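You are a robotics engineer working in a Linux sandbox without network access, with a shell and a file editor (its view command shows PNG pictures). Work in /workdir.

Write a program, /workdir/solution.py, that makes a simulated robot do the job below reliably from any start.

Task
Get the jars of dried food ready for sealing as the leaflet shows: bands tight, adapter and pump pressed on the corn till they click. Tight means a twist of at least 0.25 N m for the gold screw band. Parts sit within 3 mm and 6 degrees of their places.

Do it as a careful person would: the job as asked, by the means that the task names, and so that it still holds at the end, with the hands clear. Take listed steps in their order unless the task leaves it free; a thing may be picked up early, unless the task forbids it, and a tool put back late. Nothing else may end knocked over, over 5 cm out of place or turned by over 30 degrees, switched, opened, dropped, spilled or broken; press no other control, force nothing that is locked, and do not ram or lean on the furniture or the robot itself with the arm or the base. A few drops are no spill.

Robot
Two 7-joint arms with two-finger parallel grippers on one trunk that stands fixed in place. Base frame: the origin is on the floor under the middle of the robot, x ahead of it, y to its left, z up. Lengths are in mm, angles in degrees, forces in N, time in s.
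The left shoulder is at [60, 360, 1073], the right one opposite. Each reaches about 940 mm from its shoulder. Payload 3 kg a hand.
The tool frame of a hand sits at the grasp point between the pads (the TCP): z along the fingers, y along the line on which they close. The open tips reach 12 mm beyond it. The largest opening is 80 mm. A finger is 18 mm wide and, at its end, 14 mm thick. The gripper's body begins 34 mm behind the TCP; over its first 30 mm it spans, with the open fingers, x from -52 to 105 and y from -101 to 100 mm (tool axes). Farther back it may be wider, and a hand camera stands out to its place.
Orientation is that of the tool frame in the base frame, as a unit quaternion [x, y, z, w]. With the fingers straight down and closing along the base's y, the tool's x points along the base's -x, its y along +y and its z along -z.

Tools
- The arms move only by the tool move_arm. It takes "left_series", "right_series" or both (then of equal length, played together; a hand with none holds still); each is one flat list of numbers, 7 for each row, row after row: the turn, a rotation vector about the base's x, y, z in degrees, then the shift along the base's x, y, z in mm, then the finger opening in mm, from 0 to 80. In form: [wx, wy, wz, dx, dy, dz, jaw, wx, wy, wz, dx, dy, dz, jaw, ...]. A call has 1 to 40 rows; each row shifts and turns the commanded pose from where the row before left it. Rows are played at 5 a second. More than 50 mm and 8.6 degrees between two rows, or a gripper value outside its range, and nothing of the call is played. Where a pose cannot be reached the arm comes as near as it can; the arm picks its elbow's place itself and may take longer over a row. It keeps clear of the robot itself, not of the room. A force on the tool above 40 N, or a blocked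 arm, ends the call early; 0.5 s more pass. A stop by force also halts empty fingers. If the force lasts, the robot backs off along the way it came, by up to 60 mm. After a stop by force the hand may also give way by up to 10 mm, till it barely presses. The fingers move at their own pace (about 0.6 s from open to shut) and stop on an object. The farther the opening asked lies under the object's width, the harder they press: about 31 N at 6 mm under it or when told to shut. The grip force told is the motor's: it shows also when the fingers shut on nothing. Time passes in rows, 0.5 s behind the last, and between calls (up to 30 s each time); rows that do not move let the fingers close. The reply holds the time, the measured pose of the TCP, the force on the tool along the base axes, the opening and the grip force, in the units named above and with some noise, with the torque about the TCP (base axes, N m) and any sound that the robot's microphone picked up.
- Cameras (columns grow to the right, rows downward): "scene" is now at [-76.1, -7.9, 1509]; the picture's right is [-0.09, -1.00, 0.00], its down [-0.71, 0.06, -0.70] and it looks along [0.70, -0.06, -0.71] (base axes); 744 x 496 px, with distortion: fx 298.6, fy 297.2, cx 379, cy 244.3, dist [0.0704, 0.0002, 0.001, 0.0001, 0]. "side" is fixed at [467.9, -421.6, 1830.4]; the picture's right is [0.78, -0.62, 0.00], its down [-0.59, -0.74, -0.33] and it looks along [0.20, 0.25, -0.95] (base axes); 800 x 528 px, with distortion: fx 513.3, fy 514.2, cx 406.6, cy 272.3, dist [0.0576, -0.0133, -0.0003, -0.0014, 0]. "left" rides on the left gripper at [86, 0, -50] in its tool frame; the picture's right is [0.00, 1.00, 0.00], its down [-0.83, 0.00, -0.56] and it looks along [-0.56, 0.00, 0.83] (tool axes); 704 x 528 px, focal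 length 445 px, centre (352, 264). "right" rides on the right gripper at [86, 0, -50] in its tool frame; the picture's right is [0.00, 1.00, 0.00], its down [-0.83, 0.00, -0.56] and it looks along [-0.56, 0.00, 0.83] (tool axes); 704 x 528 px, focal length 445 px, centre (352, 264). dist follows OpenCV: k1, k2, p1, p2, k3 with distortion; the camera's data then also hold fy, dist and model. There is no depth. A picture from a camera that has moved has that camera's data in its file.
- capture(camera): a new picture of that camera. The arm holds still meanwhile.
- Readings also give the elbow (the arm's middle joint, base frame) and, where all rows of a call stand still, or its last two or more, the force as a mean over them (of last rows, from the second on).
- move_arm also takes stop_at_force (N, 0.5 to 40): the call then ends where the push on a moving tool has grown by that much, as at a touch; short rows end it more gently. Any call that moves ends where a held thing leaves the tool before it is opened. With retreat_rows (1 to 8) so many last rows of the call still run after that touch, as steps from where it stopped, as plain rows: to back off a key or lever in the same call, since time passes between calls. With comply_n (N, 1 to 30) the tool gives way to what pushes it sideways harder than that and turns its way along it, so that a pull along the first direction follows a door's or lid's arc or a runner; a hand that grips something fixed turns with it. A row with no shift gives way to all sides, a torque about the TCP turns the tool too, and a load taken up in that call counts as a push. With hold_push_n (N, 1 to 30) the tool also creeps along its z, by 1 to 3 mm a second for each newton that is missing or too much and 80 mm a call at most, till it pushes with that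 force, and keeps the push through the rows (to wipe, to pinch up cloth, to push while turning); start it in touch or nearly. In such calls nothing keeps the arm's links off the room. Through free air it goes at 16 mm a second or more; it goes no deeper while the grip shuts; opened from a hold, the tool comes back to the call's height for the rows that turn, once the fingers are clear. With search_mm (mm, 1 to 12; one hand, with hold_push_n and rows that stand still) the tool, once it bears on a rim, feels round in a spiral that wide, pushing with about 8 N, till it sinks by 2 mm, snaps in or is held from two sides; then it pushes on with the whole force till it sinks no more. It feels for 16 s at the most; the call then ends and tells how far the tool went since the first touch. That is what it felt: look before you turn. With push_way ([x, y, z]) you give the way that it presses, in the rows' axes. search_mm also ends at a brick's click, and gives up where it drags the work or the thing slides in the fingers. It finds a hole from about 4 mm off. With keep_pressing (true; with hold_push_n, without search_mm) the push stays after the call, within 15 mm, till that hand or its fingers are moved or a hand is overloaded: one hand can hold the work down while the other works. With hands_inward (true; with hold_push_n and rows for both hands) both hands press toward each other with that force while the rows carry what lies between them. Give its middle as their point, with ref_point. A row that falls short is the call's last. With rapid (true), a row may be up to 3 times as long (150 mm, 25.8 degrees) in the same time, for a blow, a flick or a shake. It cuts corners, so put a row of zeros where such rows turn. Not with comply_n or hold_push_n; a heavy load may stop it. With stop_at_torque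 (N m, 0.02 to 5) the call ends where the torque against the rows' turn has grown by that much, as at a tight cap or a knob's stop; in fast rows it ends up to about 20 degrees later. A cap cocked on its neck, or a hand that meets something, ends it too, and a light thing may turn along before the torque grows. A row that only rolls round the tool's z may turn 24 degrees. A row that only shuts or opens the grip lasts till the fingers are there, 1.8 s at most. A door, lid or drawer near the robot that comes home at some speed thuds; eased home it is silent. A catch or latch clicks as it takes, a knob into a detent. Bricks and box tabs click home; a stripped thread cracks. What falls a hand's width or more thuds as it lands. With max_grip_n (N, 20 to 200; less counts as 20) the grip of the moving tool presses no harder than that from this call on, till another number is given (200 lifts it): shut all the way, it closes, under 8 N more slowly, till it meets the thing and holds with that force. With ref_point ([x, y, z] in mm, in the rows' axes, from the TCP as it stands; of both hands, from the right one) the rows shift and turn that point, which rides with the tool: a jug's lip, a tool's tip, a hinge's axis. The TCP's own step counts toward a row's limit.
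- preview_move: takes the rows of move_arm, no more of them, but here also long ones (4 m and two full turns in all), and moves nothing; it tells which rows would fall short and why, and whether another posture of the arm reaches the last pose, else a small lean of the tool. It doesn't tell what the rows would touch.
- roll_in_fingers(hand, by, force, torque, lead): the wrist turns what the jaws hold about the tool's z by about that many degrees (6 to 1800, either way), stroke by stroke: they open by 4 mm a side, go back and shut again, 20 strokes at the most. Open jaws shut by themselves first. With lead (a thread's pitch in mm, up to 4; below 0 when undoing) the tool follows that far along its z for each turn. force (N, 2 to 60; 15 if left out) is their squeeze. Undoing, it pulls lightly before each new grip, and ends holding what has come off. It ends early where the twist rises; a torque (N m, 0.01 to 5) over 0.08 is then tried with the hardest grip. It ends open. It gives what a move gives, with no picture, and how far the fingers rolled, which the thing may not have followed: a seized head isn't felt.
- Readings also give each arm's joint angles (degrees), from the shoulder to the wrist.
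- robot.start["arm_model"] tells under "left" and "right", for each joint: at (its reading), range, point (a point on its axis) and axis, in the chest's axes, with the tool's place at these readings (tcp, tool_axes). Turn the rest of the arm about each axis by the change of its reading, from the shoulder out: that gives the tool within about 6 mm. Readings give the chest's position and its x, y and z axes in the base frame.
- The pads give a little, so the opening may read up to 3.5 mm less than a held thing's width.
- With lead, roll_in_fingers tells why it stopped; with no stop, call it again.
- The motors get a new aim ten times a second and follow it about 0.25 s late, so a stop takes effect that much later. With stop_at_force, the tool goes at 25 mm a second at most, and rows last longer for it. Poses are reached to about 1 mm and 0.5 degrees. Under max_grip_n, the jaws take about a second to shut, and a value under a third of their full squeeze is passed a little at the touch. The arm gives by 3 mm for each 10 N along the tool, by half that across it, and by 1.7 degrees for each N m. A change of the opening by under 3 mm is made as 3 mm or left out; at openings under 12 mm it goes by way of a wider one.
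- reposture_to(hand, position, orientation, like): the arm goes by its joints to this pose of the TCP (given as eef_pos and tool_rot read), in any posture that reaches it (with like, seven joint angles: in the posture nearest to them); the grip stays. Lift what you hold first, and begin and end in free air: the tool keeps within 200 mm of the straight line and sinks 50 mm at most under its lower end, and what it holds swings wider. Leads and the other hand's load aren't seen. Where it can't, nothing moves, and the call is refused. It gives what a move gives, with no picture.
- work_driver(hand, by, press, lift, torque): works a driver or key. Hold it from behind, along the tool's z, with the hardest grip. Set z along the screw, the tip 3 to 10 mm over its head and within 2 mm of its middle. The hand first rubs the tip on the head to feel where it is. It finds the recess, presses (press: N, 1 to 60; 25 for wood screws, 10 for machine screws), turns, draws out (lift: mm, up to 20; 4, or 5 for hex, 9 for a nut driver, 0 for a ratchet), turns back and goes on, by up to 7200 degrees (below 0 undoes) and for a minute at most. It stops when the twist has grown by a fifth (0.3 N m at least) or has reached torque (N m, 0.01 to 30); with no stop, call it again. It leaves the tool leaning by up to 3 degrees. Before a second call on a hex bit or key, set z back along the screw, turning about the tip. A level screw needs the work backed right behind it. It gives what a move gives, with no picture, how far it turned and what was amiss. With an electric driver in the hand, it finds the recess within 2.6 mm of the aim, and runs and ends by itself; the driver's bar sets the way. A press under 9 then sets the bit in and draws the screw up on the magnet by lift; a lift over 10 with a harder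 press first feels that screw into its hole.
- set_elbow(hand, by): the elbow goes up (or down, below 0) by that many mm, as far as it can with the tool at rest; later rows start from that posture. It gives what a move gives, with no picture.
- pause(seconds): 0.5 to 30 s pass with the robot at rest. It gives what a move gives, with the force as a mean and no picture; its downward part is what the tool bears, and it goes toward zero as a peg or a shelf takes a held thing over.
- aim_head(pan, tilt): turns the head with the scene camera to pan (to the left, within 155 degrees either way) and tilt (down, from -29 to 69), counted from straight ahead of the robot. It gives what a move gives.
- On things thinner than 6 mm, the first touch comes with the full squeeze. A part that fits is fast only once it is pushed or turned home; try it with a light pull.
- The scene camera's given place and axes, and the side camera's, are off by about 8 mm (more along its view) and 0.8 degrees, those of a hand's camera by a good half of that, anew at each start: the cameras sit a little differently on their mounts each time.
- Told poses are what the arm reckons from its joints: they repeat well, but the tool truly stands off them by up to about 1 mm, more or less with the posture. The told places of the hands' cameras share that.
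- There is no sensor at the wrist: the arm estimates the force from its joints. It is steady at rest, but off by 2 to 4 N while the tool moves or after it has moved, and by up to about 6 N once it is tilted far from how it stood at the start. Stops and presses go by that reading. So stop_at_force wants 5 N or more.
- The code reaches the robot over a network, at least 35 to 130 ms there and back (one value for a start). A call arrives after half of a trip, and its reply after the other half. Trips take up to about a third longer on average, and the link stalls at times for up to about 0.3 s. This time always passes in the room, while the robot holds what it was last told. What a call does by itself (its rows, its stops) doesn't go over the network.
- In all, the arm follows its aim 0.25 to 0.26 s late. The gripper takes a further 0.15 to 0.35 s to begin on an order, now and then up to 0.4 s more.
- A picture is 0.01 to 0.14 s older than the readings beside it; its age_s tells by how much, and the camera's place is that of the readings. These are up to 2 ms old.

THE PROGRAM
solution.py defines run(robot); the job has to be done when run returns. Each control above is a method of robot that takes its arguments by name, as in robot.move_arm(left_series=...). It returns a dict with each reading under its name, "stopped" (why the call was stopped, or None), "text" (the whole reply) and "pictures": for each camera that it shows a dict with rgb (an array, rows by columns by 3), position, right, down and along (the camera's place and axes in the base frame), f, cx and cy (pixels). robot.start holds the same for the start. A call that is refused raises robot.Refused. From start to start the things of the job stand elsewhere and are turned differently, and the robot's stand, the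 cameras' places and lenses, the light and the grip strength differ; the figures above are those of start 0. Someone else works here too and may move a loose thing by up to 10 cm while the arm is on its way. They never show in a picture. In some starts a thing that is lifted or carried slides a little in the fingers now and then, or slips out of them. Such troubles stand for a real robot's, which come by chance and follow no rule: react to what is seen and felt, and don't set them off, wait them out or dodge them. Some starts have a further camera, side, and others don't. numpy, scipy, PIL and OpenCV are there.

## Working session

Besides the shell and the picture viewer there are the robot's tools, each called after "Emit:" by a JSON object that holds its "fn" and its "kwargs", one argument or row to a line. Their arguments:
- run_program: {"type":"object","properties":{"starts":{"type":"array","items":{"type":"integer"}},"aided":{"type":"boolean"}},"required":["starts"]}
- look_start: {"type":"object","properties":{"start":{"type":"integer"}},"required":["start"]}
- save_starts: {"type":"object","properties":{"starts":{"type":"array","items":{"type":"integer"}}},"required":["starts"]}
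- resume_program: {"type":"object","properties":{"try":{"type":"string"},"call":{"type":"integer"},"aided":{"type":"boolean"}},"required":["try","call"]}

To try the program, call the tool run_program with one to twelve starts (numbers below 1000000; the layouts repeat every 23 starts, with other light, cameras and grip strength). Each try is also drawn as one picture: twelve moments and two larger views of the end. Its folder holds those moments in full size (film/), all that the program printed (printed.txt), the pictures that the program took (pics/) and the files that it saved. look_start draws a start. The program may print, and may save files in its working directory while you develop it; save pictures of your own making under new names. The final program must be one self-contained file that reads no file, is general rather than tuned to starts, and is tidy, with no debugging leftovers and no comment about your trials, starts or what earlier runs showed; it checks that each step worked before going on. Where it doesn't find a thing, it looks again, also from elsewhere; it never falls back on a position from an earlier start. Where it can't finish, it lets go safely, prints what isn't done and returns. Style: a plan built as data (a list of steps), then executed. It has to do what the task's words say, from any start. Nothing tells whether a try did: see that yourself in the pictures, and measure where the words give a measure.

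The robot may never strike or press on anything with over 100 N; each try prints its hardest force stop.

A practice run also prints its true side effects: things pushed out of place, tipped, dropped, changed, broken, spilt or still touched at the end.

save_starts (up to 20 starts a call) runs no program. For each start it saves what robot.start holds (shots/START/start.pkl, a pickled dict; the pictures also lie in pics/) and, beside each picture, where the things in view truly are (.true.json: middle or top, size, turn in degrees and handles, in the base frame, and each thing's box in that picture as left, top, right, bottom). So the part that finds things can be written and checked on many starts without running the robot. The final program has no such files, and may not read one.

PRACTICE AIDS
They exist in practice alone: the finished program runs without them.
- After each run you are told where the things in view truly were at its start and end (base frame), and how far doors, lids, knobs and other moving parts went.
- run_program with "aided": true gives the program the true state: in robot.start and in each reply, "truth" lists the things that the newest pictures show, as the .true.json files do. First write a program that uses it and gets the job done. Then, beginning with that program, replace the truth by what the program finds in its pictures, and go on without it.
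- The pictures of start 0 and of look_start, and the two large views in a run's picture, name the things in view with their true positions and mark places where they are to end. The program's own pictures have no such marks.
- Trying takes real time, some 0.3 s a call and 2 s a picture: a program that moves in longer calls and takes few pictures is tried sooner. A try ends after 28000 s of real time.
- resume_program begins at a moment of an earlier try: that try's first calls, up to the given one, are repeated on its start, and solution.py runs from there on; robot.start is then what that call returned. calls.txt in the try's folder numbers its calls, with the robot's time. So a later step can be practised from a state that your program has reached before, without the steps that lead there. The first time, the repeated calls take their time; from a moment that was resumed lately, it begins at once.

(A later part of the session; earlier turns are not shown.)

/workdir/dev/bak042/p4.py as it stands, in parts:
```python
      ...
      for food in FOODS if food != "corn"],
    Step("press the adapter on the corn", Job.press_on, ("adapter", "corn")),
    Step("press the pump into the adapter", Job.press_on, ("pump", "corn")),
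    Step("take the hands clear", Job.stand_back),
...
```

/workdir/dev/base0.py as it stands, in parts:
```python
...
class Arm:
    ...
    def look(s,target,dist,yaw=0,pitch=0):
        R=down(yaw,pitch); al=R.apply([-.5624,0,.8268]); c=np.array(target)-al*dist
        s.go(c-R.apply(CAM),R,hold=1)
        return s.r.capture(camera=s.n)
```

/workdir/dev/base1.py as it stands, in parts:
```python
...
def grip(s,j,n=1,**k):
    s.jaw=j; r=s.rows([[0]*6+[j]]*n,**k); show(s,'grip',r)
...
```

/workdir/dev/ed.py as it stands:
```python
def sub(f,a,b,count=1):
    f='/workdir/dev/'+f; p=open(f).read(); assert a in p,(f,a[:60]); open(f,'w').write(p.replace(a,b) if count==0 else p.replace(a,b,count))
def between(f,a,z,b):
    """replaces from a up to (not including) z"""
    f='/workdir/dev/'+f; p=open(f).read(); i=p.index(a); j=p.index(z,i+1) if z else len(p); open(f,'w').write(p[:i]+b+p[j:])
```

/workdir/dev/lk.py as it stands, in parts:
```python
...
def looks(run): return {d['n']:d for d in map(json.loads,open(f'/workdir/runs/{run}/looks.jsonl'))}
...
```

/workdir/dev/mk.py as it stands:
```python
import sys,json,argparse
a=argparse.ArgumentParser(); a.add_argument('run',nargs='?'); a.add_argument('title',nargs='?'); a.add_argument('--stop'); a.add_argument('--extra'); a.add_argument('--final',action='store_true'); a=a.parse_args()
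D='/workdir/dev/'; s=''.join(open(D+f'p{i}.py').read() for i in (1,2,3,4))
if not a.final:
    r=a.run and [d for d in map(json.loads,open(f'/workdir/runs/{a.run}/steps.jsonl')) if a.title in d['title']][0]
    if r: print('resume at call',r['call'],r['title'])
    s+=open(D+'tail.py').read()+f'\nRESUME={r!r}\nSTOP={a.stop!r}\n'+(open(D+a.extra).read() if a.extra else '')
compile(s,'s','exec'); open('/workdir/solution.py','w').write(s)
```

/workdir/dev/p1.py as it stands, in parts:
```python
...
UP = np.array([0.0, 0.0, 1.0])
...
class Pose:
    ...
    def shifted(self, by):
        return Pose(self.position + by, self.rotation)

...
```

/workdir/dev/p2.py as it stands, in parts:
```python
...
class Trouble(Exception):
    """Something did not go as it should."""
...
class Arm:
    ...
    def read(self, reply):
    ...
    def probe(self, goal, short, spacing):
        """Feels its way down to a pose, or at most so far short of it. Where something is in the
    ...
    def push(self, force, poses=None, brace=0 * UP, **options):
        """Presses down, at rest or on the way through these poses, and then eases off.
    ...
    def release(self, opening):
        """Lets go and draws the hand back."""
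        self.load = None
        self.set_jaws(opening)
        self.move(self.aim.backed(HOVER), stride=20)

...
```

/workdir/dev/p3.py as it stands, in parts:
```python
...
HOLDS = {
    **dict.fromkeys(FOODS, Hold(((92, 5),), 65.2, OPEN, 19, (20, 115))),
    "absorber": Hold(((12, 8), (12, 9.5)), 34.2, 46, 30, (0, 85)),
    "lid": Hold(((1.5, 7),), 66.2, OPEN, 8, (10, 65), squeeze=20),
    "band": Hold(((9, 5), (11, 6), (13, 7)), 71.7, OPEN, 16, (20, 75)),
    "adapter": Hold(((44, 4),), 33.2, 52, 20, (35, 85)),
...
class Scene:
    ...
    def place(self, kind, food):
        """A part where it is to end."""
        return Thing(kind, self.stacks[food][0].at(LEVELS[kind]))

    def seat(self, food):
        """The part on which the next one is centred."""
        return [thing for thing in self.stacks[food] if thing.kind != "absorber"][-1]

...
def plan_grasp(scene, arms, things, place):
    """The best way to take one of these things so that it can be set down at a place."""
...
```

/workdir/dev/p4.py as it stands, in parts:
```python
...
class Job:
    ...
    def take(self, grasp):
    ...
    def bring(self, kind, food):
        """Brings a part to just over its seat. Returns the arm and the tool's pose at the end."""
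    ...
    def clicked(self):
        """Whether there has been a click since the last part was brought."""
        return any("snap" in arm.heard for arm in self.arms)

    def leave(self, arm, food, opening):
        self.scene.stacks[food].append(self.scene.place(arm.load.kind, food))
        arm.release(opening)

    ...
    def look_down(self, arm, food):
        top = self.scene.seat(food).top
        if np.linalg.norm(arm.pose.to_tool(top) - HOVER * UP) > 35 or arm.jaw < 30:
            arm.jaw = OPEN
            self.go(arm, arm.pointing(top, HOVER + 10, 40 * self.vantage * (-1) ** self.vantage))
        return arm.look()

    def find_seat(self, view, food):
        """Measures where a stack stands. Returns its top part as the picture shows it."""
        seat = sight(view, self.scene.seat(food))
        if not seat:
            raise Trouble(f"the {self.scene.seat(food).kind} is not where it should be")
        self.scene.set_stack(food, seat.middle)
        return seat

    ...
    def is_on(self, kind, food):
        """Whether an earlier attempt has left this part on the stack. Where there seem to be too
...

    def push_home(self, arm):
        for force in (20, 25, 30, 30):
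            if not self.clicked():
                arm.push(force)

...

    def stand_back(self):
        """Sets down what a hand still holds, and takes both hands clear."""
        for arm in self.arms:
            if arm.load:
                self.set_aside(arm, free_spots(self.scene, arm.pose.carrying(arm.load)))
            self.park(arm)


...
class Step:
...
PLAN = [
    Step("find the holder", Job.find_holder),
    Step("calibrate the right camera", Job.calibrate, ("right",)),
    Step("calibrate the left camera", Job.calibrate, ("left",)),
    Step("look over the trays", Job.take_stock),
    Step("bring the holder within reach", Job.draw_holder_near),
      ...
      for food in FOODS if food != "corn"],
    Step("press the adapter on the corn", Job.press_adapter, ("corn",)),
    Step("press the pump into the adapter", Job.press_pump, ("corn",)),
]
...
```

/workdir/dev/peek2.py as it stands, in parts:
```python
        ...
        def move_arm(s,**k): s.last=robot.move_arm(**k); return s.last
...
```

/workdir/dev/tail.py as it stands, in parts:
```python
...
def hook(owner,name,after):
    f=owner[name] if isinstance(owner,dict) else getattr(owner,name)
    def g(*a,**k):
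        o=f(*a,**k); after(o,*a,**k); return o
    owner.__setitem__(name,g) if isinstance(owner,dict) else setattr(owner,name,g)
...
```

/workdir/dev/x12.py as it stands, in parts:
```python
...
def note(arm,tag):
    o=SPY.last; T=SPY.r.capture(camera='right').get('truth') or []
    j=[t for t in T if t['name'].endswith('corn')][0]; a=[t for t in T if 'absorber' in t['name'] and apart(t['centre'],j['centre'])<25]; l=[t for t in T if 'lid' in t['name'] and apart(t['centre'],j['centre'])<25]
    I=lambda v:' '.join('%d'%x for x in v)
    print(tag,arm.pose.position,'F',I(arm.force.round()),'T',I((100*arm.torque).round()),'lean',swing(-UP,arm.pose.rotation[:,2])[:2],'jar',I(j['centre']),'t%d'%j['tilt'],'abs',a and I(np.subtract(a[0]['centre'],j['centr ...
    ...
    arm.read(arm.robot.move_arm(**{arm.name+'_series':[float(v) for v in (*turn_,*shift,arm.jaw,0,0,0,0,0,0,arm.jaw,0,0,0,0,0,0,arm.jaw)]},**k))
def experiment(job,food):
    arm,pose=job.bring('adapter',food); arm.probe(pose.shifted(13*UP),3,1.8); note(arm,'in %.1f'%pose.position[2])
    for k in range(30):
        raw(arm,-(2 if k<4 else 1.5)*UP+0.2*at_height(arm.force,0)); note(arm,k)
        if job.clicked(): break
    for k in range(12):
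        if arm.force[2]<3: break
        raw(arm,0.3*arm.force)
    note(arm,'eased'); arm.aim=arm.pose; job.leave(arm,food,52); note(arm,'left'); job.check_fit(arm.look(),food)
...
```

```bash
cd /workdir/runs; cat 068_start49/trace.txt | tr -s ' '; for s in 131 32 20; do echo; head -1 068_start$s/trace.txt | tr -s ' '; tail -5 068_start$s/trace.txt | tr -s ' '; done
```

```text
in 884.9 [ 582.2 -228. 897.6] F 0 3 1 T -19 8 9 lean [-1.7 1.1] jar 582 -228 808 t0 abs 1 0 27 lid 0 0 49 
0 [ 582.1 -226.8 895.7] F -1 2 0 T -3 -2 0 lean [-1.8 1.2] jar 582 -227 808 t0 abs -2 -4 27 lid 0 -1 49 
1 [ 582. -226.8 895.7] F -2 1 5 T -1 4 -2 lean [-1.8 1.1] jar 582 -227 808 t0 abs -2 -4 27 lid 0 -1 49 
2 [ 582. -226.9 894.4] F 0 0 7 T -5 12 -2 lean [-1.8 1. ] jar 582 -227 808 t0 abs -2 -4 27 lid 0 -1 49 
3 [ 582.5 -226.9 893.5] F -1 1 8 T -11 19 3 lean [-1.8 1.1] jar 582 -227 808 t0 abs -2 -4 27 lid 0 -1 49 
4 [ 582.4 -226.8 893. ] F 0 0 10 T -6 14 6 lean [-1.8 1. ] jar 582 -227 808 t0 abs -2 -4 27 lid 0 -1 49 
5 [ 582.1 -226.9 892.4] F 0 0 12 T -19 17 3 lean [-1.8 1. ] jar 582 -227 808 t0 abs -2 -4 27 lid 0 -1 49 
6 [ 582.1 -226.9 892. ] F 0 0 15 T -15 21 11 lean [-1.8 1. ] jar 582 -227 808 t0 abs -2 -4 27 lid 0 -1 49 
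7 [ 582. -226.6 891.6] F -1 0 17 T -21 20 7 lean [-1.8 1. ] jar 582 -227 808 t0 abs -2 -4 27 lid 0 -1 49 
8 [ 582.2 -226.4 891.3] F -2 0 18 T -18 29 12 lean [-1.8 1. ] jar 582 -227 808 t0 abs -2 -4 27 lid 0 -1 49 
9 [ 582.6 -226.2 890.7] F -2 -1 20 T -9 23 10 lean [-1.8 1. ] jar 582 -227 808 t0 abs -2 -4 27 lid 0 -1 49 
10 [ 582.4 -226.3 887.6] F 2 0 16 T -11 19 -3 lean [-1.6 0.8] jar 582 -227 808 t0 abs -2 -4 27 lid 0 -1 49 SNAP 
eased [ 582.8 -226.3 887.6] F 2 1 2 T 0 8 6 lean [-1.8 1. ] jar 582 -227 808 t0 abs -1 -3 27 lid 0 -1 49 SNAP 
left [ 583.2 -224.2 951.7] F 2 0 -1 T 5 21 -5 lean [-1.8 1. ] jar 582 -227 808 t0 abs -2 -3 27 lid 0 0 49 SNAP 

in 885.8 [ 584.7 -204.2 898.6] F -2 0 3 T -23 4 19 lean [ 8.9 -5.1] jar 585 -203 808 t0 abs -1 -2 27 lid 0 0 49 
8 [ 584. -204.5 891.2] F -2 -1 18 T -16 6 10 lean [ 8.9 -5.5] jar 585 -203 808 t0 abs -1 -2 27 lid -1 -1 49 
9 [ 584.1 -204.6 889.2] F -2 2 16 T -14 -5 17 lean [ 9. -5.4] jar 585 -203 808 t0 abs -1 -2 27 lid -1 -1 49 
10 [ 584. -204.4 888.2] F 0 -1 16 T -9 -1 22 lean [ 8.8 -5.6] jar 585 -203 808 t0 abs -1 -2 27 lid -1 -1 49 SNAP 
eased [ 583.1 -204. 888. ] F 2 0 1 T -9 -19 33 lean [ 8.7 -5.4] jar 584 -203 808 t0 abs -1 -1 27 lid -1 0 49 SNAP 
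left [ 575.7 -214.6 950.4] F 0 1 0 T -1 -15 9 lean [ 8.9 -5.2] jar 584 -203 808 t0 abs -1 -1 27 lid -1 0 49 SNAP 

in 888.8 [574.1 -15.3 902.2] F 0 0 1 T 25 4 -15 lean [-0.5 -0.1] jar 575 -15 808 t0 abs 0 0 27 lid 0 0 49 
9 [574.1 -15.2 894.3] F 0 -1 18 T -1 13 -16 lean [-0.4 -0.5] jar 575 -15 808 t0 abs 0 1 27 lid 0 0 49 
10 [574.1 -15.2 894.1] F -1 -1 19 T 1 12 -18 lean [-0.5 -0.5] jar 575 -15 808 t0 abs 0 1 27 lid 0 0 49 
11 [573.8 -15.4 890.2] F 0 1 15 T 12 4 -15 lean [-0.1 -0.6] jar 575 -15 808 t0 abs 0 1 27 lid 0 0 49 SNAP 
eased [573.8 -15.6 890.2] F 2 2 2 T 14 -13 -18 lean [-0.3 -0.5] jar 575 -15 808 t0 abs 0 1 27 lid 0 0 49 SNAP 
left [572.6 -15.5 953.5] F 0 0 0 T 7 20 -20 lean [-0.6 -0.2] jar 575 -15 808 t0 abs 0 1 27 lid 0 0 49 SNAP 

in 888.7 [ 726.1 -179.1 902.1] F -1 0 2 T -16 9 27 lean [-0.3 -0.2] jar 726 -180 808 t0 abs -2 -1 27 lid 0 0 49 
9 [ 725.9 -179.1 894.7] F -1 0 17 T -5 10 32 lean [-0.3 -0.6] jar 726 -180 808 t0 abs -1 -1 27 lid 0 0 49 
10 [ 725.9 -179. 894.5] F -2 0 19 T -10 8 28 lean [-0.3 -0.7] jar 726 -180 808 t0 abs -1 -1 27 lid 0 0 49 
11 [ 725.9 -178.8 891.2] F -1 0 17 T -5 14 26 lean [-0.3 -0.7] jar 726 -180 808 t0 abs -1 -1 27 lid 0 0 49 SNAP 
eased [ 724.9 -179.1 891.2] F 0 0 1 T 7 -3 23 lean [-0.4 -0.4] jar 725 -180 808 t0 abs -1 -1 27 lid 0 0 49 SNAP 
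left [ 724. -178.8 956.6] F -1 0 0 T 4 18 14 lean [-0.2 0.1] jar 724 -180 808 t0 abs -1 -1 27 lid 0 0 49 SNAP 
```

```bash
cd /workdir/dev; python - <<'EOF'
from ed import *
between('p4.py','    def push_home(self','    def stand_back','''    def set_adapter(self, food):
        """Like a band, the adapter is let go as soon as it is over the lid, so that it finds its
        seat without jolting the jar. Then it is gripped anew."""
        hold = HOLDS["adapter"]
        arm, pose = self.bring("adapter", food)
        arm.probe(pose.shifted(16 * UP), 2.5, 1.8)
        self.leave(arm, food, hold.opening)
        arm.grip(pose.shifted(8 * UP), hold.width)
        return arm

    def set_pump(self, food):
        arm, pose = self.bring("pump", food)
        arm.probe(pose.shifted(3 * UP), 3, 1.8)
        self.stack_load(arm, food)
        return arm

    def press_on(self, kind, food):
        """A part that has not clicked is let go all the same, for it would lift the jar. The next
        attempt grips it afresh where it sits."""
        if not self.is_on(kind, food):
            self.push_home(self.set_pump(food) if kind == "pump" else self.set_adapter(food), food)
        elif not self.clicked():
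            part = self.scene.seat(food)
            self.push_home(self.take(plan_grasp(self.scene, self.arms, [part], part)), food)
        else:
            self.find_seat(self.look_down(self.right, food), food)
        if not self.clicked():
            raise Trouble(f"the {kind} did not click")

    def push_home(self, arm, food):
        """Presses the top part of a stack harder and harder till it clicks, and lets go of it."""
        for force in (20, 25, 30, 30):
            if not self.clicked():
                arm.push(force)
        arm.release(HOLDS[self.scene.seat(food).kind].opening)
        self.find_seat(arm.look(), food)

''')
sub('p4.py','        self.stack_load(arm, food)\n','        self.scene.stacks[food].append(self.scene.place("pump", food))\n')
sub('p4.py','Job.press_adapter, ("corn",)','Job.press_on, ("adapter", "corn")')
sub('p4.py','Job.press_pump, ("corn",)','Job.press_on, ("pump", "corn")')
s=open('x12.py').read()
open('x12.py','w').write(s[:s.index('def raw')]+'''def experiment(job,food):
    for n in ('probe','release','grip','push'): hook(Arm,n,lambda o,a,*r,n=n,**k: note(a,n))
    hook(Job,'bring',lambda o,*a: note(o[0],'bring %.1f'%o[1].position[2]))
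    job.press_on('adapter',food)
PLAN[5:]=[s for s in PLAN[5:-2] if 'corn' in s.title]+[Step('press the adapter on the corn',experiment,('corn',))]
''')
EOF
python mk.py --extra x12.py
```

```text
(no output)
```

Emit:
{"fn": "run_program", "kwargs": {
  "starts": [131,32,20,49,13,54,30,21],
  "aided": true
}}

```text
start 131: the program ran to its end; ended at 284 s after 142 calls; force stops 0; side effects: none; picture: runs/069_start131/film.png
truly, at the start (base frame, mm): jar holder middle [775.0, -177.0, 758.0], turned -95.0 degrees; jar of dried corn middle [654.0, 38.0, 793.0], turned -86.0 degrees; oxygen absorber middle [622.0, 210.0, 752.0], turned -28.0 degrees; gold jar lid middle [641.0, -375.0, 758.0], turned -90.0 degrees; jar of dried peas middle [647.0, 138.0, 793.0], turned -86.0 degrees; oxygen absorber middle [664.0, 271.0, 752.0], turned -173.0 degrees; gold jar lid middle [641.0, -475.0, 758.0], turned -90.0 degrees; jar of dried carrots middle [757.0, 45.0, 793.0], turned -86.0 degrees; oxygen absorber middle [768.0, 251.0, 752.0], turned -86.0 degrees; gold jar lid middle [745.0, -375.0, 758.0], turned -90.0 degrees; jar of dried beets middle [754.0, 174.0, 793.0], turned 180.0 degrees; oxygen absorber middle [864.0, 259.0, 752.0], turned 154.0 degrees; gold jar lid middle [745.0, -475.0, 758.0], turned -90.0 degrees; gold screw band middle [641.0, -575.0, 753.0], turned -90.0 degrees; gold screw band middle [745.0, -575.0, 753.0], turned -90.0 degrees; gold screw band middle [835.0, -523.0, 753.0], turned -170.0 degrees
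truly, at the end (base frame, mm): jar holder middle [644.0, -149.0, 758.0], turned -95.0 degrees; jar of dried corn middle [585.0, -202.0, 808.0], turned 174.0 degrees; oxygen absorber middle [622.0, 210.0, 752.0], turned -28.0 degrees; gold jar lid middle [641.0, -375.0, 758.0], turned -90.0 degrees; jar of dried peas middle [647.0, 138.0, 793.0], turned -86.0 degrees; oxygen absorber middle [586.0, -201.0, 835.0], turned -172.0 degrees; gold jar lid middle [641.0, -475.0, 758.0], turned -90.0 degrees; jar of dried carrots middle [757.0, 45.0, 793.0], turned -86.0 degrees; oxygen absorber middle [768.0, 251.0, 752.0], turned -86.0 degrees; gold jar lid middle [745.0, -375.0, 758.0], turned -90.0 degrees; jar of dried beets middle [754.0, 174.0, 793.0], turned 180.0 degrees; oxygen absorber middle [864.0, 259.0, 752.0], turned 154.0 degrees; gold jar lid middle [585.0, -202.0, 857.0], turned -58.0 degrees; gold screw band middle [641.0, -575.0, 753.0], turned -90.0 degrees; gold screw band middle [745.0, -575.0, 753.0], turned -90.0 degrees; gold screw band middle [835.0, -523.0, 753.0], turned -170.0 degrees
The jars are ready for sealing.

start 32: the program ran to its end; ended at 293 s after 151 calls; force stops 0; side effects: none; picture: runs/069_start32/film.png
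truly, at the start (base frame, mm): jar holder middle [729.0, 35.0, 758.0], turned -100.0 degrees; jar of dried corn middle [604.0, 238.0, 793.0], turned -89.0 degrees; oxygen absorber middle [596.0, 462.0, 752.0], turned 77.0 degrees; gold jar lid middle [574.0, -177.0, 758.0], turned -88.0 degrees; jar of dried peas middle [614.0, 339.0, 793.0], turned -98.0 degrees; oxygen absorber middle [665.0, 428.0, 752.0], turned 136.0 degrees; gold jar lid middle [577.0, -277.0, 758.0], turned -88.0 degrees; jar of dried carrots middle [708.0, 240.0, 793.0], turned -89.0 degrees; oxygen absorber middle [737.0, 475.0, 752.0], turned 97.0 degrees; gold jar lid middle [678.0, -173.0, 758.0], turned -88.0 degrees; jar of dried beets middle [705.0, 340.0, 793.0], turned -89.0 degrees; oxygen absorber middle [829.0, 431.0, 752.0], turned 153.0 degrees; gold jar lid middle [681.0, -273.0, 758.0], turned -88.0 degrees; gold screw band middle [581.0, -377.0, 753.0], turned -88.0 degrees; gold screw band middle [685.0, -373.0, 753.0], turned -88.0 degrees; gold screw band middle [783.0, -310.0, 753.0], turned -46.0 degrees
truly, at the end (base frame, mm): jar holder middle [695.0, 26.0, 758.0], turned -99.0 degrees; jar of dried corn middle [633.0, -22.0, 808.0], turned -118.0 degrees; oxygen absorber middle [632.0, -22.0, 835.0], turned 88.0 degrees; gold jar lid middle [574.0, -177.0, 758.0], turned -88.0 degrees; jar of dried peas middle [614.0, 339.0, 793.0], turned -98.0 degrees; oxygen absorber middle [665.0, 428.0, 752.0], turned 136.0 degrees; gold jar lid middle [577.0, -277.0, 758.0], turned -88.0 degrees; jar of dried carrots middle [708.0, 240.0, 793.0], turned -89.0 degrees; oxygen absorber middle [737.0, 475.0, 752.0], turned 97.0 degrees; gold jar lid middle [678.0, -173.0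, 758.0], turned -88.0 degrees; jar of dried beets middle [705.0, 340.0, 793.0], turned -89.0 degrees; oxygen absorber middle [829.0, 431.0, 752.0], turned 153.0 degrees; gold jar lid middle [633.0, -22.0, 857.0], turned -58.0 degrees; gold screw band middle [581.0, -377.0, 753.0], turned -88.0 degrees; gold screw band middle [685.0, -373.0, 753.0], turned -88.0 degrees; gold screw band middle [783.0, -310.0, 753.0], turned -46.0 degrees
The jars are ready for sealing.

start 20: the program ran to its end; ended at 271 s after 133 calls; force stops 0; side effects: none; picture: runs/069_start20/film.png
truly, at the start (base frame, mm): jar holder middle [712.0, -120.0, 758.0], turned -7.0 degrees; jar of dried corn middle [535.0, 71.0, 793.0], turned -109.0 degrees; oxygen absorber middle [530.0, 290.0, 752.0], turned -90.0 degrees; gold jar lid middle [541.0, -325.0, 758.0], turned -90.0 degrees; jar of dried peas middle [533.0, 200.0, 793.0], turned -46.0 degrees; oxygen absorber middle [588.0, 311.0, 752.0], turned 167.0 degrees; gold jar lid middle [541.0, -425.0, 758.0], turned -90.0 degrees; jar of dried carrots middle [645.0, 85.0, 793.0], turned -90.0 degrees; oxygen absorber middle [722.0, 218.0, 752.0], turned 169.0 degrees; gold jar lid middle [645.0, -325.0, 758.0], turned -90.0 degrees; jar of dried beets middle [645.0, 185.0, 793.0], turned -90.0 degrees; oxygen absorber middle [742.0, 301.0, 752.0], turned -116.0 degrees; gold jar lid middle [645.0, -425.0, 758.0], turned -90.0 degrees; gold screw band middle [541.0, -525.0, 753.0], turned -90.0 degrees; gold screw band middle [645.0, -525.0, 753.0], turned -90.0 degrees; gold screw band middle [746.0, -451.0, 753.0], turned -139.0 degrees
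truly, at the end (base frame, mm): jar holder middle [673.0, -118.0, 758.0], turned -6.0 degrees; jar of dried corn middle [723.0, -178.0, 808.0], turned -99.0 degrees; oxygen absorber middle [530.0, 290.0, 752.0], turned -90.0 degrees; gold jar lid middle [541.0, -325.0, 758.0], turned -90.0 degrees; jar of dried peas middle [533.0, 200.0, 793.0], turned -46.0 degrees; oxygen absorber middle [588.0, 311.0, 752.0], turned 167.0 degrees; gold jar lid middle [541.0, -425.0, 758.0], turned -90.0 degrees; jar of dried carrots middle [645.0, 85.0, 793.0], turned -90.0 degrees; oxygen absorber middle [722.0, 218.0, 752.0], turned 169.0 degrees; gold jar lid middle [645.0, -325.0, 758.0], turned -90.0 degrees; jar of dried beets middle [645.0, 185.0, 793.0], turned -90.0 degrees; oxygen absorber middle [719.0, -177.0, 835.0], turned -65.0 degrees; gold jar lid middle [723.0, -178.0, 857.0], turned -70.0 degrees; gold screw band middle [541.0, -525.0, 753.0], turned -90.0 degrees; gold screw band middle [645.0, -525.0, 753.0], turned -90.0 degrees; gold screw band middle [746.0, -451.0, 753.0], turned -139.0 degrees
The jars are ready for sealing.

start 49: the program ran to its end; ended at 283 s after 145 calls; force stops 0; side effects: none; picture: runs/069_start49/film.png
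truly, at the start (base frame, mm): jar holder middle [709.0, -174.0, 758.0], turned -84.0 degrees; jar of dried corn middle [591.0, 35.0, 793.0], turned -90.0 degrees; oxygen absorber middle [510.0, 120.0, 748.0], turned -62.0 degrees; gold jar lid middle [592.0, -371.0, 758.0], turned -92.0 degrees; jar of dried peas middle [591.0, 135.0, 793.0], turned -90.0 degrees; oxygen absorber middle [579.0, 224.0, 752.0], turned -93.0 degrees; gold jar lid middle [589.0, -471.0, 758.0], turned -92.0 degrees; jar of dried carrots middle [695.0, 35.0, 793.0], turned -90.0 degrees; oxygen absorber middle [720.0, 240.0, 752.0], turned -90.0 degrees; gold jar lid middle [696.0, -374.0, 758.0], turned -92.0 degrees; jar of dried beets middle [695.0, 135.0, 793.0], turned -90.0 degrees; oxygen absorber middle [820.0, 221.0, 752.0], turned 59.0 degrees; gold jar lid middle [693.0, -474.0, 758.0], turned -92.0 degrees; gold screw band middle [586.0, -571.0, 753.0], turned -92.0 degrees; gold screw band middle [690.0, -574.0, 753.0], turned -92.0 degrees; gold screw band middle [803.0, -533.0, 753.0], turned -167.0 degrees
truly, at the end (base frame, mm): jar holder middle [629.0, -161.0, 758.0], turned -84.0 degrees; jar of dried corn middle [580.0, -224.0, 808.0], turned 153.0 degrees; oxygen absorber middle [510.0, 120.0, 748.0], turned -62.0 degrees; gold jar lid middle [592.0, -371.0, 758.0], turned -92.0 degrees; jar of dried peas middle [591.0, 135.0, 793.0], turned -90.0 degrees; oxygen absorber middle [579.0, 224.0, 752.0], turned -93.0 degrees; gold jar lid middle [589.0, -471.0, 758.0], turned -92.0 degrees; jar of dried carrots middle [695.0, 35.0, 793.0], turned -90.0 degrees; oxygen absorber middle [581.0, -224.0, 835.0], turned -110.0 degrees; gold jar lid middle [696.0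, -374.0, 758.0], turned -92.0 degrees; jar of dried beets middle [695.0, 135.0, 793.0], turned -90.0 degrees; oxygen absorber middle [820.0, 221.0, 752.0], turned 60.0 degrees; gold jar lid middle [580.0, -225.0, 857.0], turned -169.0 degrees; gold screw band middle [586.0, -571.0, 753.0], turned -92.0 degrees; gold screw band middle [690.0, -574.0, 753.0], turned -92.0 degrees; gold screw band middle [803.0, -533.0, 753.0], turned -167.0 degrees
The jars are ready for sealing.

start 13: the program ran to its end; ended at 316 s after 171 calls; force stops 0; side effects: none; picture: runs/069_start13/film.png
truly, at the start (base frame, mm): jar holder middle [817.0, -123.0, 758.0], turned -90.0 degrees; jar of dried corn middle [641.0, 85.0, 793.0], turned -90.0 degrees; oxygen absorber middle [605.0, 307.0, 752.0], turned -130.0 degrees; gold jar lid middle [636.0, -309.0, 758.0], turned -92.0 degrees; jar of dried peas middle [641.0, 185.0, 793.0], turned -90.0 degrees; oxygen absorber middle [703.0, 263.0, 752.0], turned -11.0 degrees; gold jar lid middle [632.0, -409.0, 758.0], turned -92.0 degrees; jar of dried carrots middle [745.0, 85.0, 793.0], turned -90.0 degrees; oxygen absorber middle [771.0, 263.0, 752.0], turned 20.0 degrees; gold jar lid middle [740.0, -313.0, 758.0], turned -92.0 degrees; jar of dried beets middle [745.0, 185.0, 793.0], turned -90.0 degrees; oxygen absorber middle [858.0, 220.0, 752.0], turned -162.0 degrees; gold jar lid middle [736.0, -413.0, 758.0], turned -92.0 degrees; gold screw band middle [628.0, -509.0, 753.0], turned -92.0 degrees; gold screw band middle [727.0, -502.0, 753.0], turned 74.0 degrees; gold screw band middle [836.0, -517.0, 753.0], turned -92.0 degrees
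truly, at the end (base frame, mm): jar holder middle [686.0, -96.0, 758.0], turned -90.0 degrees; jar of dried corn middle [631.0, -153.0, 808.0], turned -170.0 degrees; oxygen absorber middle [605.0, 307.0, 752.0], turned -130.0 degrees; gold jar lid middle [636.0, -309.0, 758.0], turned -92.0 degrees; jar of dried peas middle [641.0, 185.0, 793.0], turned -90.0 degrees; oxygen absorber middle [703.0, 263.0, 752.0], turned -11.0 degrees; gold jar lid middle [632.0, -409.0, 758.0], turned -92.0 degrees; jar of dried carrots middle [745.0, 85.0, 793.0], turned -90.0 degrees; oxygen absorber middle [771.0, 263.0, 752.0], turned 20.0 degrees; gold jar lid middle [740.0, -313.0, 758.0], turned -92.0 degrees; jar of dried beets middle [745.0, 185.0, 793.0], turned -90.0 degrees; oxygen absorber middle [631.0, -154.0, 835.0], turned 128.0 degrees; gold jar lid middle [632.0, -153.0, 857.0], turned -165.0 degrees; gold screw band middle [628.0, -509.0, 753.0], turned -92.0 degrees; gold screw band middle [727.0, -502.0, 753.0], turned 74.0 degrees; gold screw band middle [836.0, -517.0, 753.0], turned -92.0 degrees
The jars are ready for sealing.

start 54: the program ran to its end; ended at 252 s after 121 calls; force stops 0; side effects: none; picture: runs/069_start54/film.png
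truly, at the start (base frame, mm): jar holder middle [693.0, -29.0, 758.0], turned -92.0 degrees; jar of dried corn middle [541.0, 185.0, 793.0], turned -90.0 degrees; oxygen absorber middle [526.0, 411.0, 752.0], turned -61.0 degrees; gold jar lid middle [521.0, -227.0, 758.0], turned -89.0 degrees; jar of dried peas middle [541.0, 285.0, 793.0], turned -90.0 degrees; oxygen absorber middle [617.0, 404.0, 752.0], turned -12.0 degrees; gold jar lid middle [522.0, -327.0, 758.0], turned -89.0 degrees; jar of dried carrots middle [645.0, 185.0, 793.0], turned -90.0 degrees; oxygen absorber middle [676.0, 370.0, 752.0], turned 167.0 degrees; gold jar lid middle [625.0, -226.0, 758.0], turned -89.0 degrees; jar of dried beets middle [645.0, 285.0, 793.0], turned -90.0 degrees; oxygen absorber middle [771.0, 380.0, 752.0], turned -63.0 degrees; gold jar lid middle [626.0, -326.0, 758.0], turned -89.0 degrees; gold screw band middle [523.0, -427.0, 753.0], turned -89.0 degrees; gold screw band middle [627.0, -426.0, 753.0], turned -89.0 degrees; gold screw band middle [715.0, -387.0, 753.0], turned -83.0 degrees
truly, at the end (base frame, mm): jar holder middle [679.0, -27.0, 758.0], turned -92.0 degrees; jar of dried corn middle [622.0, -83.0, 808.0], turned -120.0 degrees; oxygen absorber middle [526.0, 411.0, 752.0], turned -61.0 degrees; gold jar lid middle [521.0, -227.0, 758.0], turned -89.0 degrees; jar of dried peas middle [541.0, 285.0, 793.0], turned -90.0 degrees; oxygen absorber middle [622.0, -83.0, 835.0], turned -2.0 degrees; gold jar lid middle [522.0, -327.0, 758.0], turned -89.0 degrees; jar of dried carrots middle [645.0, 185.0, 793.0], turned -90.0 degrees; oxygen absorber middle [676.0, 370.0, 752.0], turned 167.0 degrees; gold jar lid middle [625.0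, -226.0, 758.0], turned -89.0 degrees; jar of dried beets middle [645.0, 285.0, 793.0], turned -90.0 degrees; oxygen absorber middle [771.0, 380.0, 752.0], turned -63.0 degrees; gold jar lid middle [623.0, -83.0, 857.0], turned -59.0 degrees; gold screw band middle [523.0, -427.0, 753.0], turned -89.0 degrees; gold screw band middle [627.0, -426.0, 753.0], turned -89.0 degrees; gold screw band middle [715.0, -387.0, 753.0], turned -83.0 degrees
The jars are ready for sealing.

start 30: the program ran to its end; ended at 277 s after 140 calls; force stops 0; side effects: none; picture: runs/069_start30/film.png
truly, at the start (base frame, mm): jar holder middle [729.0, -15.0, 758.0], turned -84.0 degrees; jar of dried corn middle [656.0, 214.0, 793.0], turned 98.0 degrees; oxygen absorber middle [603.0, 429.0, 752.0], turned -6.0 degrees; gold jar lid middle [651.0, -216.0, 758.0], turned -90.0 degrees; jar of dried peas middle [646.0, 317.0, 793.0], turned 43.0 degrees; oxygen absorber middle [673.0, 406.0, 752.0], turned -102.0 degrees; gold jar lid middle [650.0, -316.0, 758.0], turned -90.0 degrees; jar of dried carrots middle [753.0, 201.0, 793.0], turned -88.0 degrees; oxygen absorber middle [770.0, 407.0, 752.0], turned -88.0 degrees; gold jar lid middle [755.0, -217.0, 758.0], turned -90.0 degrees; jar of dried beets middle [749.0, 301.0, 793.0], turned -88.0 degrees; oxygen absorber middle [882.0, 325.0, 752.0], turned -136.0 degrees; gold jar lid middle [754.0, -317.0, 758.0], turned -90.0 degrees; gold screw band middle [650.0, -416.0, 753.0], turned -90.0 degrees; gold screw band middle [754.0, -417.0, 753.0], turned -90.0 degrees; gold screw band middle [858.0, -418.0, 753.0], turned -90.0 degrees
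truly, at the end (base frame, mm): jar holder middle [680.0, -21.0, 758.0], turned -84.0 degrees; jar of dried corn middle [632.0, -85.0, 808.0], turned 68.0 degrees; oxygen absorber middle [603.0, 429.0, 752.0], turned -6.0 degrees; gold jar lid middle [651.0, -216.0, 758.0], turned -90.0 degrees; jar of dried peas middle [646.0, 317.0, 793.0], turned 43.0 degrees; oxygen absorber middle [673.0, 406.0, 752.0], turned -102.0 degrees; gold jar lid middle [650.0, -316.0, 758.0], turned -90.0 degrees; jar of dried carrots middle [753.0, 201.0, 793.0], turned -88.0 degrees; oxygen absorber middle [632.0, -86.0, 835.0], turned -66.0 degrees; gold jar lid middle [755.0, -217.0, 758.0], turned -90.0 degrees; jar of dried beets middle [749.0, 301.0, 793.0], turned -88.0 degrees; oxygen absorber middle [882.0, 325.0, 752.0], turned -136.0 degrees; gold jar lid middle [631.0, -85.0, 857.0], turned -65.0 degrees; gold screw band middle [650.0, -416.0, 753.0], turned -90.0 degrees; gold screw band middle [754.0, -417.0, 753.0], turned -90.0 degrees; gold screw band middle [858.0, -418.0, 753.0], turned -90.0 degrees
The jars are ready for sealing.

start 21: the program ran to its end; ended at 237 s after 119 calls; force stops 0; side effects: none; picture: runs/069_start21/film.png
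truly, at the start (base frame, mm): jar holder middle [663.0, -117.0, 758.0], turned -85.0 degrees; jar of dried corn middle [591.0, 85.0, 793.0], turned -90.0 degrees; oxygen absorber middle [512.0, 161.0, 748.0], turned -11.0 degrees; gold jar lid middle [586.0, -329.0, 758.0], turned -88.0 degrees; jar of dried peas middle [591.0, 185.0, 793.0], turned -90.0 degrees; oxygen absorber middle [555.0, 317.0, 752.0], turned 20.0 degrees; gold jar lid middle [590.0, -429.0, 758.0], turned -88.0 degrees; jar of dried carrots middle [695.0, 85.0, 793.0], turned -90.0 degrees; oxygen absorber middle [717.0, 318.0, 752.0], turned 78.0 degrees; gold jar lid middle [690.0, -325.0, 758.0], turned -88.0 degrees; jar of dried beets middle [695.0, 185.0, 793.0], turned -90.0 degrees; oxygen absorber middle [787.0, 227.0, 752.0], turned 35.0 degrees; gold jar lid middle [694.0, -425.0, 758.0], turned -88.0 degrees; gold screw band middle [593.0, -529.0, 753.0], turned -88.0 degrees; gold screw band middle [718.0, -520.0, 753.0], turned -53.0 degrees; gold screw band middle [817.0, -525.0, 753.0], turned 93.0 degrees
truly, at the end (base frame, mm): jar holder middle [663.0, -117.0, 758.0], turned -85.0 degrees; jar of dried corn middle [613.0, -179.0, 808.0], turned 180.0 degrees; oxygen absorber middle [512.0, 161.0, 748.0], turned -11.0 degrees; gold jar lid middle [586.0, -329.0, 758.0], turned -88.0 degrees; jar of dried peas middle [591.0, 185.0, 793.0], turned -90.0 degrees; oxygen absorber middle [555.0, 317.0, 752.0], turned 20.0 degrees; gold jar lid middle [590.0, -429.0, 758.0], turned -88.0 degrees; jar of dried carrots middle [695.0, 85.0, 793.0], turned -90.0 degrees; oxygen absorber middle [717.0, 318.0, 752.0], turned 78.0 degrees; gold jar lid middle [690.0, -325.0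, 758.0], turned -88.0 degrees; jar of dried beets middle [695.0, 185.0, 793.0], turned -90.0 degrees; oxygen absorber middle [613.0, -179.0, 835.0], turned 65.0 degrees; gold jar lid middle [614.0, -179.0, 857.0], turned -88.0 degrees; gold screw band middle [593.0, -529.0, 753.0], turned -88.0 degrees; gold screw band middle [718.0, -520.0, 753.0], turned -53.0 degrees; gold screw band middle [817.0, -525.0, 753.0], turned 93.0 degrees
The jars are ready for sealing.
```

```bash
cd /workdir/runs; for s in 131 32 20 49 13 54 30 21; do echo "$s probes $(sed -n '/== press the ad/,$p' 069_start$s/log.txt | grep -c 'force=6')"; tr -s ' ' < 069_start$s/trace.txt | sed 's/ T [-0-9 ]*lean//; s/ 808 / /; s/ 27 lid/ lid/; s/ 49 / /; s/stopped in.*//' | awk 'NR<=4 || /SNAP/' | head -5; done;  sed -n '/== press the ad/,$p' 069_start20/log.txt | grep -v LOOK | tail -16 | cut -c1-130
```

```text
131 probes 1
grip [ 855.6 -398.5 790.1] F -1 1 0 [ 3.2 -10. ] jar 585 -201 t0 abs 1 0 lid 1 0 
bring 885.6 [ 585.4 -202.6 910.4] F -1 1 -2 [ 8.7 -5. ] jar 585 -201 t0 abs 1 0 lid 1 0 
probe [ 585.5 -202.5 900.9] F -1 0 -2 [ 8.7 -5. ] jar 585 -201 t0 abs 1 0 lid 1 0 
release [ 579.6 -212.7 965.4] F 0 0 0 [ 8.8 -5.1] jar 585 -201 t0 abs 1 0 lid 1 0 
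push [ 584.6 -203. 886.3] F 1 1 2 [ 9.2 -5.6] jar 585 -202 t0 abs 1 1 lid 1 0 SNAP 
32 probes 1
grip [ 780.5 -184.9 792.2] F 0 -1 1 [-0. -0.2] jar 633 -21 t0 abs 0 0 lid 0 -1 
bring 888.0 [632.4 -21.4 914.4] F 0 0 0 [-0.4 -0.3] jar 633 -21 t0 abs 0 0 lid 0 -1 
probe [632.3 -22.1 903.7] F 1 -1 0 [-0.3 -0.1] jar 633 -21 t0 abs 0 0 lid 0 -1 
release [631.9 -22.3 968.2] F 0 -1 -1 [-0.3 -0.1] jar 633 -22 t0 abs 0 1 lid 0 0 
push [632. -22.3 886.8] F 0 0 0 [-0.1 -0.4] jar 633 -22 810 t0 abs 0 0 lid 1 0 SNAP 
20 probes 1
grip [ 750.3 -338. 790.8] F 1 0 1 [ 0.9 -0.8] jar 724 -179 t0 abs 0 0 lid 0 0 
bring 886.8 [ 724.8 -178.4 913.3] F -2 1 -1 [ 0.6 -0.4] jar 724 -179 t0 abs 0 0 lid 0 0 
probe [ 724.8 -178.6 902. ] F -1 1 1 [ 0.7 -0.3] jar 724 -179 t0 abs 0 0 lid 0 -1 
release [ 724.4 -178.8 967.1] F 0 1 -1 [ 0.6 -0.2] jar 724 -179 t0 abs -1 -2 lid -1 0 
push [ 723.7 -178.2 891.7] F 0 0 4 [ 0.4 -0.7] jar 724 -179 t0 abs -1 -2 lid -1 0 SNAP 
49 probes 1
grip [ 798.9 -391.6 793.5] F 0 1 -1 [-0.2 -0.1] jar 580 -224 t0 abs 1 0 lid 0 0 
bring 889.3 [ 579.4 -224.1 915.6] F 2 0 0 [-0.4 0.2] jar 580 -224 t0 abs 1 0 lid 0 0 
probe [ 579.5 -224.4 905.1] F -1 0 0 [-0.4 0.2] jar 580 -224 t0 abs 1 0 lid 0 0 
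release [ 579.8 -223.5 969.4] F 1 0 -3 [-0.4 0.3] jar 580 -224 t0 abs 0 0 lid -1 -1 
push [ 580.1 -224.3 884.7] F 0 0 1 [-0.1 -0.2] jar 580 -224 t0 abs 1 0 lid 0 -1 SNAP 
13 probes 1
grip [ 855.3 -406.7 791.9] F -2 2 1 [ 6.6 -8.2] jar 632 -152 t0 abs 0 -1 lid 0 0 
bring 887.7 [ 632. -152.9 914.6] F -1 2 1 [ 8.7 -4.8] jar 632 -152 t0 abs 0 -1 lid 0 0 
probe [ 632.3 -153.2 904. ] F -1 0 0 [ 8.7 -5.3] jar 632 -152 t0 abs 0 -1 lid 1 -1 
release [ 625.4 -163.2 968.3] F -2 1 0 [ 8.7 -5.3] jar 632 -153 t0 abs 0 -1 lid 1 0 
push [ 631.2 -153.2 885.3] F 0 1 2 [ 8.9 -5.3] jar 632 -153 t0 abs -1 -1 lid 0 0 SNAP 
54 probes 1
grip [ 728.8 -240. 792.4] F -1 0 -2 [-0.1 -0. ] jar 622 -82 t0 abs -1 0 lid 0 0 
bring 888.1 [622.2 -82.8 913.8] F 0 0 -2 [-0.5 0.3] jar 622 -82 t0 abs -1 0 lid 0 0 
probe [622.5 -82.4 904.4] F 0 0 -2 [-0.5 0.3] jar 622 -82 t0 abs -1 0 lid 0 0 
release [622.5 -83.1 968.7] F -1 2 -2 [-0.3 0.2] jar 622 -82 t0 abs 0 0 lid 0 0 
push [622.4 -82.7 885.7] F 0 0 0 [ 0. -0.3] jar 623 -83 t0 abs 0 0 lid 0 0 SNAP 
30 probes 1
grip [ 856.7 -289.3 792.2] F 2 0 -2 [ 0.1 -10. ] jar 632 -84 t0 abs 0 0 lid 0 0 
bring 888.0 [630.5 -86.4 914.2] F 1 1 -1 [ 9.1 -3.4] jar 632 -84 t0 abs 0 0 lid 0 0 
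probe [631.9 -86.6 903.2] F 2 0 -2 [ 9. -3.3] jar 632 -84 t0 abs 0 0 lid 0 0 
release [627.7 -97.1 967.5] F 2 0 -1 [ 9.1 -3.3] jar 632 -85 t0 abs 0 0 lid 0 0 
push [631.8 -86.9 886.7] F 2 -2 -2 [ 9.2 -3.6] jar 632 -85 t0 abs 1 0 lid 0 0 SNAP 
21 probes 1
grip [ 793.9 -336. 793.5] F 0 1 -1 [-0. 0.1] jar 614 -179 t0 abs 0 0 lid 1 1 
bring 889.5 [ 614.2 -178.5 915. ] F -1 0 -1 [-0.6 0.3] jar 614 -179 t0 abs 0 0 lid 1 1 
probe [ 614.2 -178.7 905.6] F 0 1 -1 [-0.6 0.3] jar 614 -179 t0 abs 0 0 lid 1 1 
release [ 615.5 -178.1 970.3] F 0 1 0 [-0.5 0.5] jar 614 -179 t0 abs 1 0 lid 1 0 
push [ 614.6 -178.3 885.3] F -1 1 -1 [-0.3 0.3] jar 614 -179 809 t0 abs 1 0 lid 1 0 SNAP 
   sight lid [ 724.9 -177.9  857.2] tilt 0.0@-120 e0.89 c0.97 err [0.9 1.1 0.2] moved [0.5 0.3 0. ]
 #114 249s r move5 [ 724.8 -178.4  913.3] F [-2  1 -1] Tz 0.11 w 33.0 j3 14 ey -327 
 #115 250s r move3 stop_at_force=6 [ 724.8 -178.6  902. ] F [-1  1  1] Tz -0.11 w 33.0 j3 14 ey -326 
 #116 251s r move2 [ 724.9 -178.7  902.3] F [-1  2  1] Tz -0.12 w 52.0 j3 14 ey -326 
 #117 253s r move4 [ 724.4 -178.8  967.1] F [ 0  1 -1] Tz -0.09 w 52.0 j3 15 ey -328 
 #118 257s r move17 stop_at_force=8 [ 723.8 -178.1  894.4] F [0 2 1] Tz 0.19 w 52.0 j3 14 ey -325 
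 #119 259s r move2 max_grip_n=200 [ 723.9 -178.3  894.5] F [0 1 1] Tz 0.19 w 33.0 j3 14 ey -325 
 #120 260s r move2 max_grip_n=200 [ 723.9 -178.3  894.5] F [1 2 1] Tz 0.19 w 33.0 j3 14 ey -326 
 #121 262s r move8 hold_push_n=20 [ 723.7 -178.3  891.8] F [-2 -1 19] Tz 0.08 w 33.0 j3 14 ey -324  heard: snap
 #122 263s r move4 [ 723.7 -178.2  891.7] F [0 0 4] Tz 0.04 w 33.0 j3 14 ey -326 
 #123 265s r move2 [ 723.7 -178.1  891.6] F [0 0 0] Tz 0.09 w 52.0 j3 14 ey -326 
 #124 267s r move4 [ 722.9 -178.9  954.6] F [-1  1 -1] Tz -0.05 w 52.0 j3 15 ey -328 
   sight adapter [ 724.  -176.   864.7] tilt 0.0@-123 e0.88 c1.00  moved [-1.   1.9  0. ]
== push the trays back (call 125)
== take the hands clear (call 125)
 #126 271s r move15 [ 530.2 -555.1 1039.9] F [0 1 0] Tz -0.15 w 52.0 j3 -1 ey -382 
```

```bash
cd /workdir/runs; tail -5 069_start20/trace.txt | tr -s ' '; for s in 131 32 49 13 54 30 21; do echo "$s $(sed -n '/== press the ad/,$p' 069_start$s/log.txt | grep 'hold_push' | sed 's/.*hold_push_n=//; s/Tz.*ey -[0-9]*//' | tr -s ' ' | tr '\n' ' ') | $(tail -1 069_start$s/trace.txt | sed 's/.*jar/jar/')"; done; python - <<'EOF'
import json
for l in open('069_start20/looks.jsonl'):
    d=json.loads(l)
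    if d['n']>110: print(d['n'],[(t['name'][-4:],t['centre'],t['yaw'],t['tilt']) for t in d['truth'] if abs(t['centre'][0]-724)+abs(t['centre'][1]+179)<20])
EOF
```

```text
probe [ 724.8 -178.6 902. ] F -1 1 1 T -16 7 -11 lean [ 0.7 -0.3] jar 724 -179 808 t0 abs 0 0 27 lid 0 -1 49 
release [ 724.4 -178.8 967.1] F 0 1 -1 T -9 18 -9 lean [ 0.6 -0.2] jar 724 -179 808 t0 abs -1 -2 27 lid -1 0 49 
grip [ 723.9 -178.3 894.5] F 1 2 1 T -20 29 19 lean [ 0.2 -0.1] jar 724 -179 808 t0 abs -1 -2 27 lid -1 0 49 
push [ 723.7 -178.2 891.7] F 0 0 4 T -1 22 4 lean [ 0.4 -0.7] jar 724 -179 808 t0 abs -1 -2 27 lid -1 0 49 SNAP 
release [ 722.9 -178.9 954.6] F -1 1 -1 T -19 11 -5 lean [ 0.4 -0.3] jar 723 -178 808 t0 abs -4 1 27 lid 0 0 49 SNAP 
131 20 [ 584.4 -203.1 890. ] F [-5 3 20]  25 [ 585. -202.6 886.3] F [ 0 3 25] heard: snap  | jar 585 -202 808 t0 abs 1 1 27 lid 0 0 49 SNAP 
32 20 [631.8 -22. 884.8] F [-2 -2 15] heard: snap  | jar 633 -22 808 t0 abs -1 0 27 lid 0 0 49 SNAP 
49 20 [ 579.6 -224.3 889.5] F [ 0 -1 20]  25 [ 579.5 -224.2 884.8] F [-3 -1 24] heard: snap  | jar 580 -224 808 t0 abs 1 0 27 lid 0 -1 49 SNAP 
13 20 [ 631.4 -153.6 889.7] F [-3 0 19]  25 [ 631.7 -153.2 885.3] F [-1 0 27] heard: snap  | jar 631 -153 808 t0 abs 0 -1 27 lid 1 0 49 SNAP 
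54 20 [622.1 -82.6 886.1] F [-2 0 15] heard: snap  | jar 622 -83 808 t0 abs 0 0 27 lid 1 0 49 SNAP 
30 20 [631.5 -87.1 886.8] F [ 1 -1 14] heard: snap  | jar 632 -85 808 t0 abs 0 -1 27 lid -1 0 49 SNAP 
21 20 [ 614.5 -177.7 884.7] F [ 0 1 14] heard: snap  | jar 613 -179 808 t0 abs 0 0 27 lid 1 0 49 SNAP 
113 [('corn', [724.0, -179.0, 808.0], -99.0, 0), ('rber', [724.0, -179.0, 835.0], -66.0, 0), (' lid', [724.0, -179.0, 857.0], -72.0, 0)]
125 [('corn', [723.0, -178.0, 808.0], -99.0, 0), ('rber', [719.0, -177.0, 835.0], -65.0, 0), (' lid', [723.0, -178.0, 857.0], -70.0, 0)]
```

```bash
cd /workdir/dev; cat > peek.py <<'EOF'
import numpy as np
def run(robot):
    def note(tag):
        T=robot.capture(camera='right').get('truth') or []
        j=[t for t in T if t['name'].endswith('corn')][0]
        print(tag,[(t['name'][-4:],t['centre'],t['yaw'],t['tilt']) for t in T if np.hypot(*np.subtract(t['centre'],j['centre'])[:2])<20])
    note('start')
    for k in range(3):
        r=robot.move_arm(right_series=[0,0,0,0,0,0,52]*2); note(r['right_gripper_width'])
    r=robot.move_arm(right_series=[0,0,0,0,0,16,52]*4); note('up')
    robot.pause(seconds=10); note('later')
EOF
cp peek.py ../solution.py
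```

```text
(no output)
```

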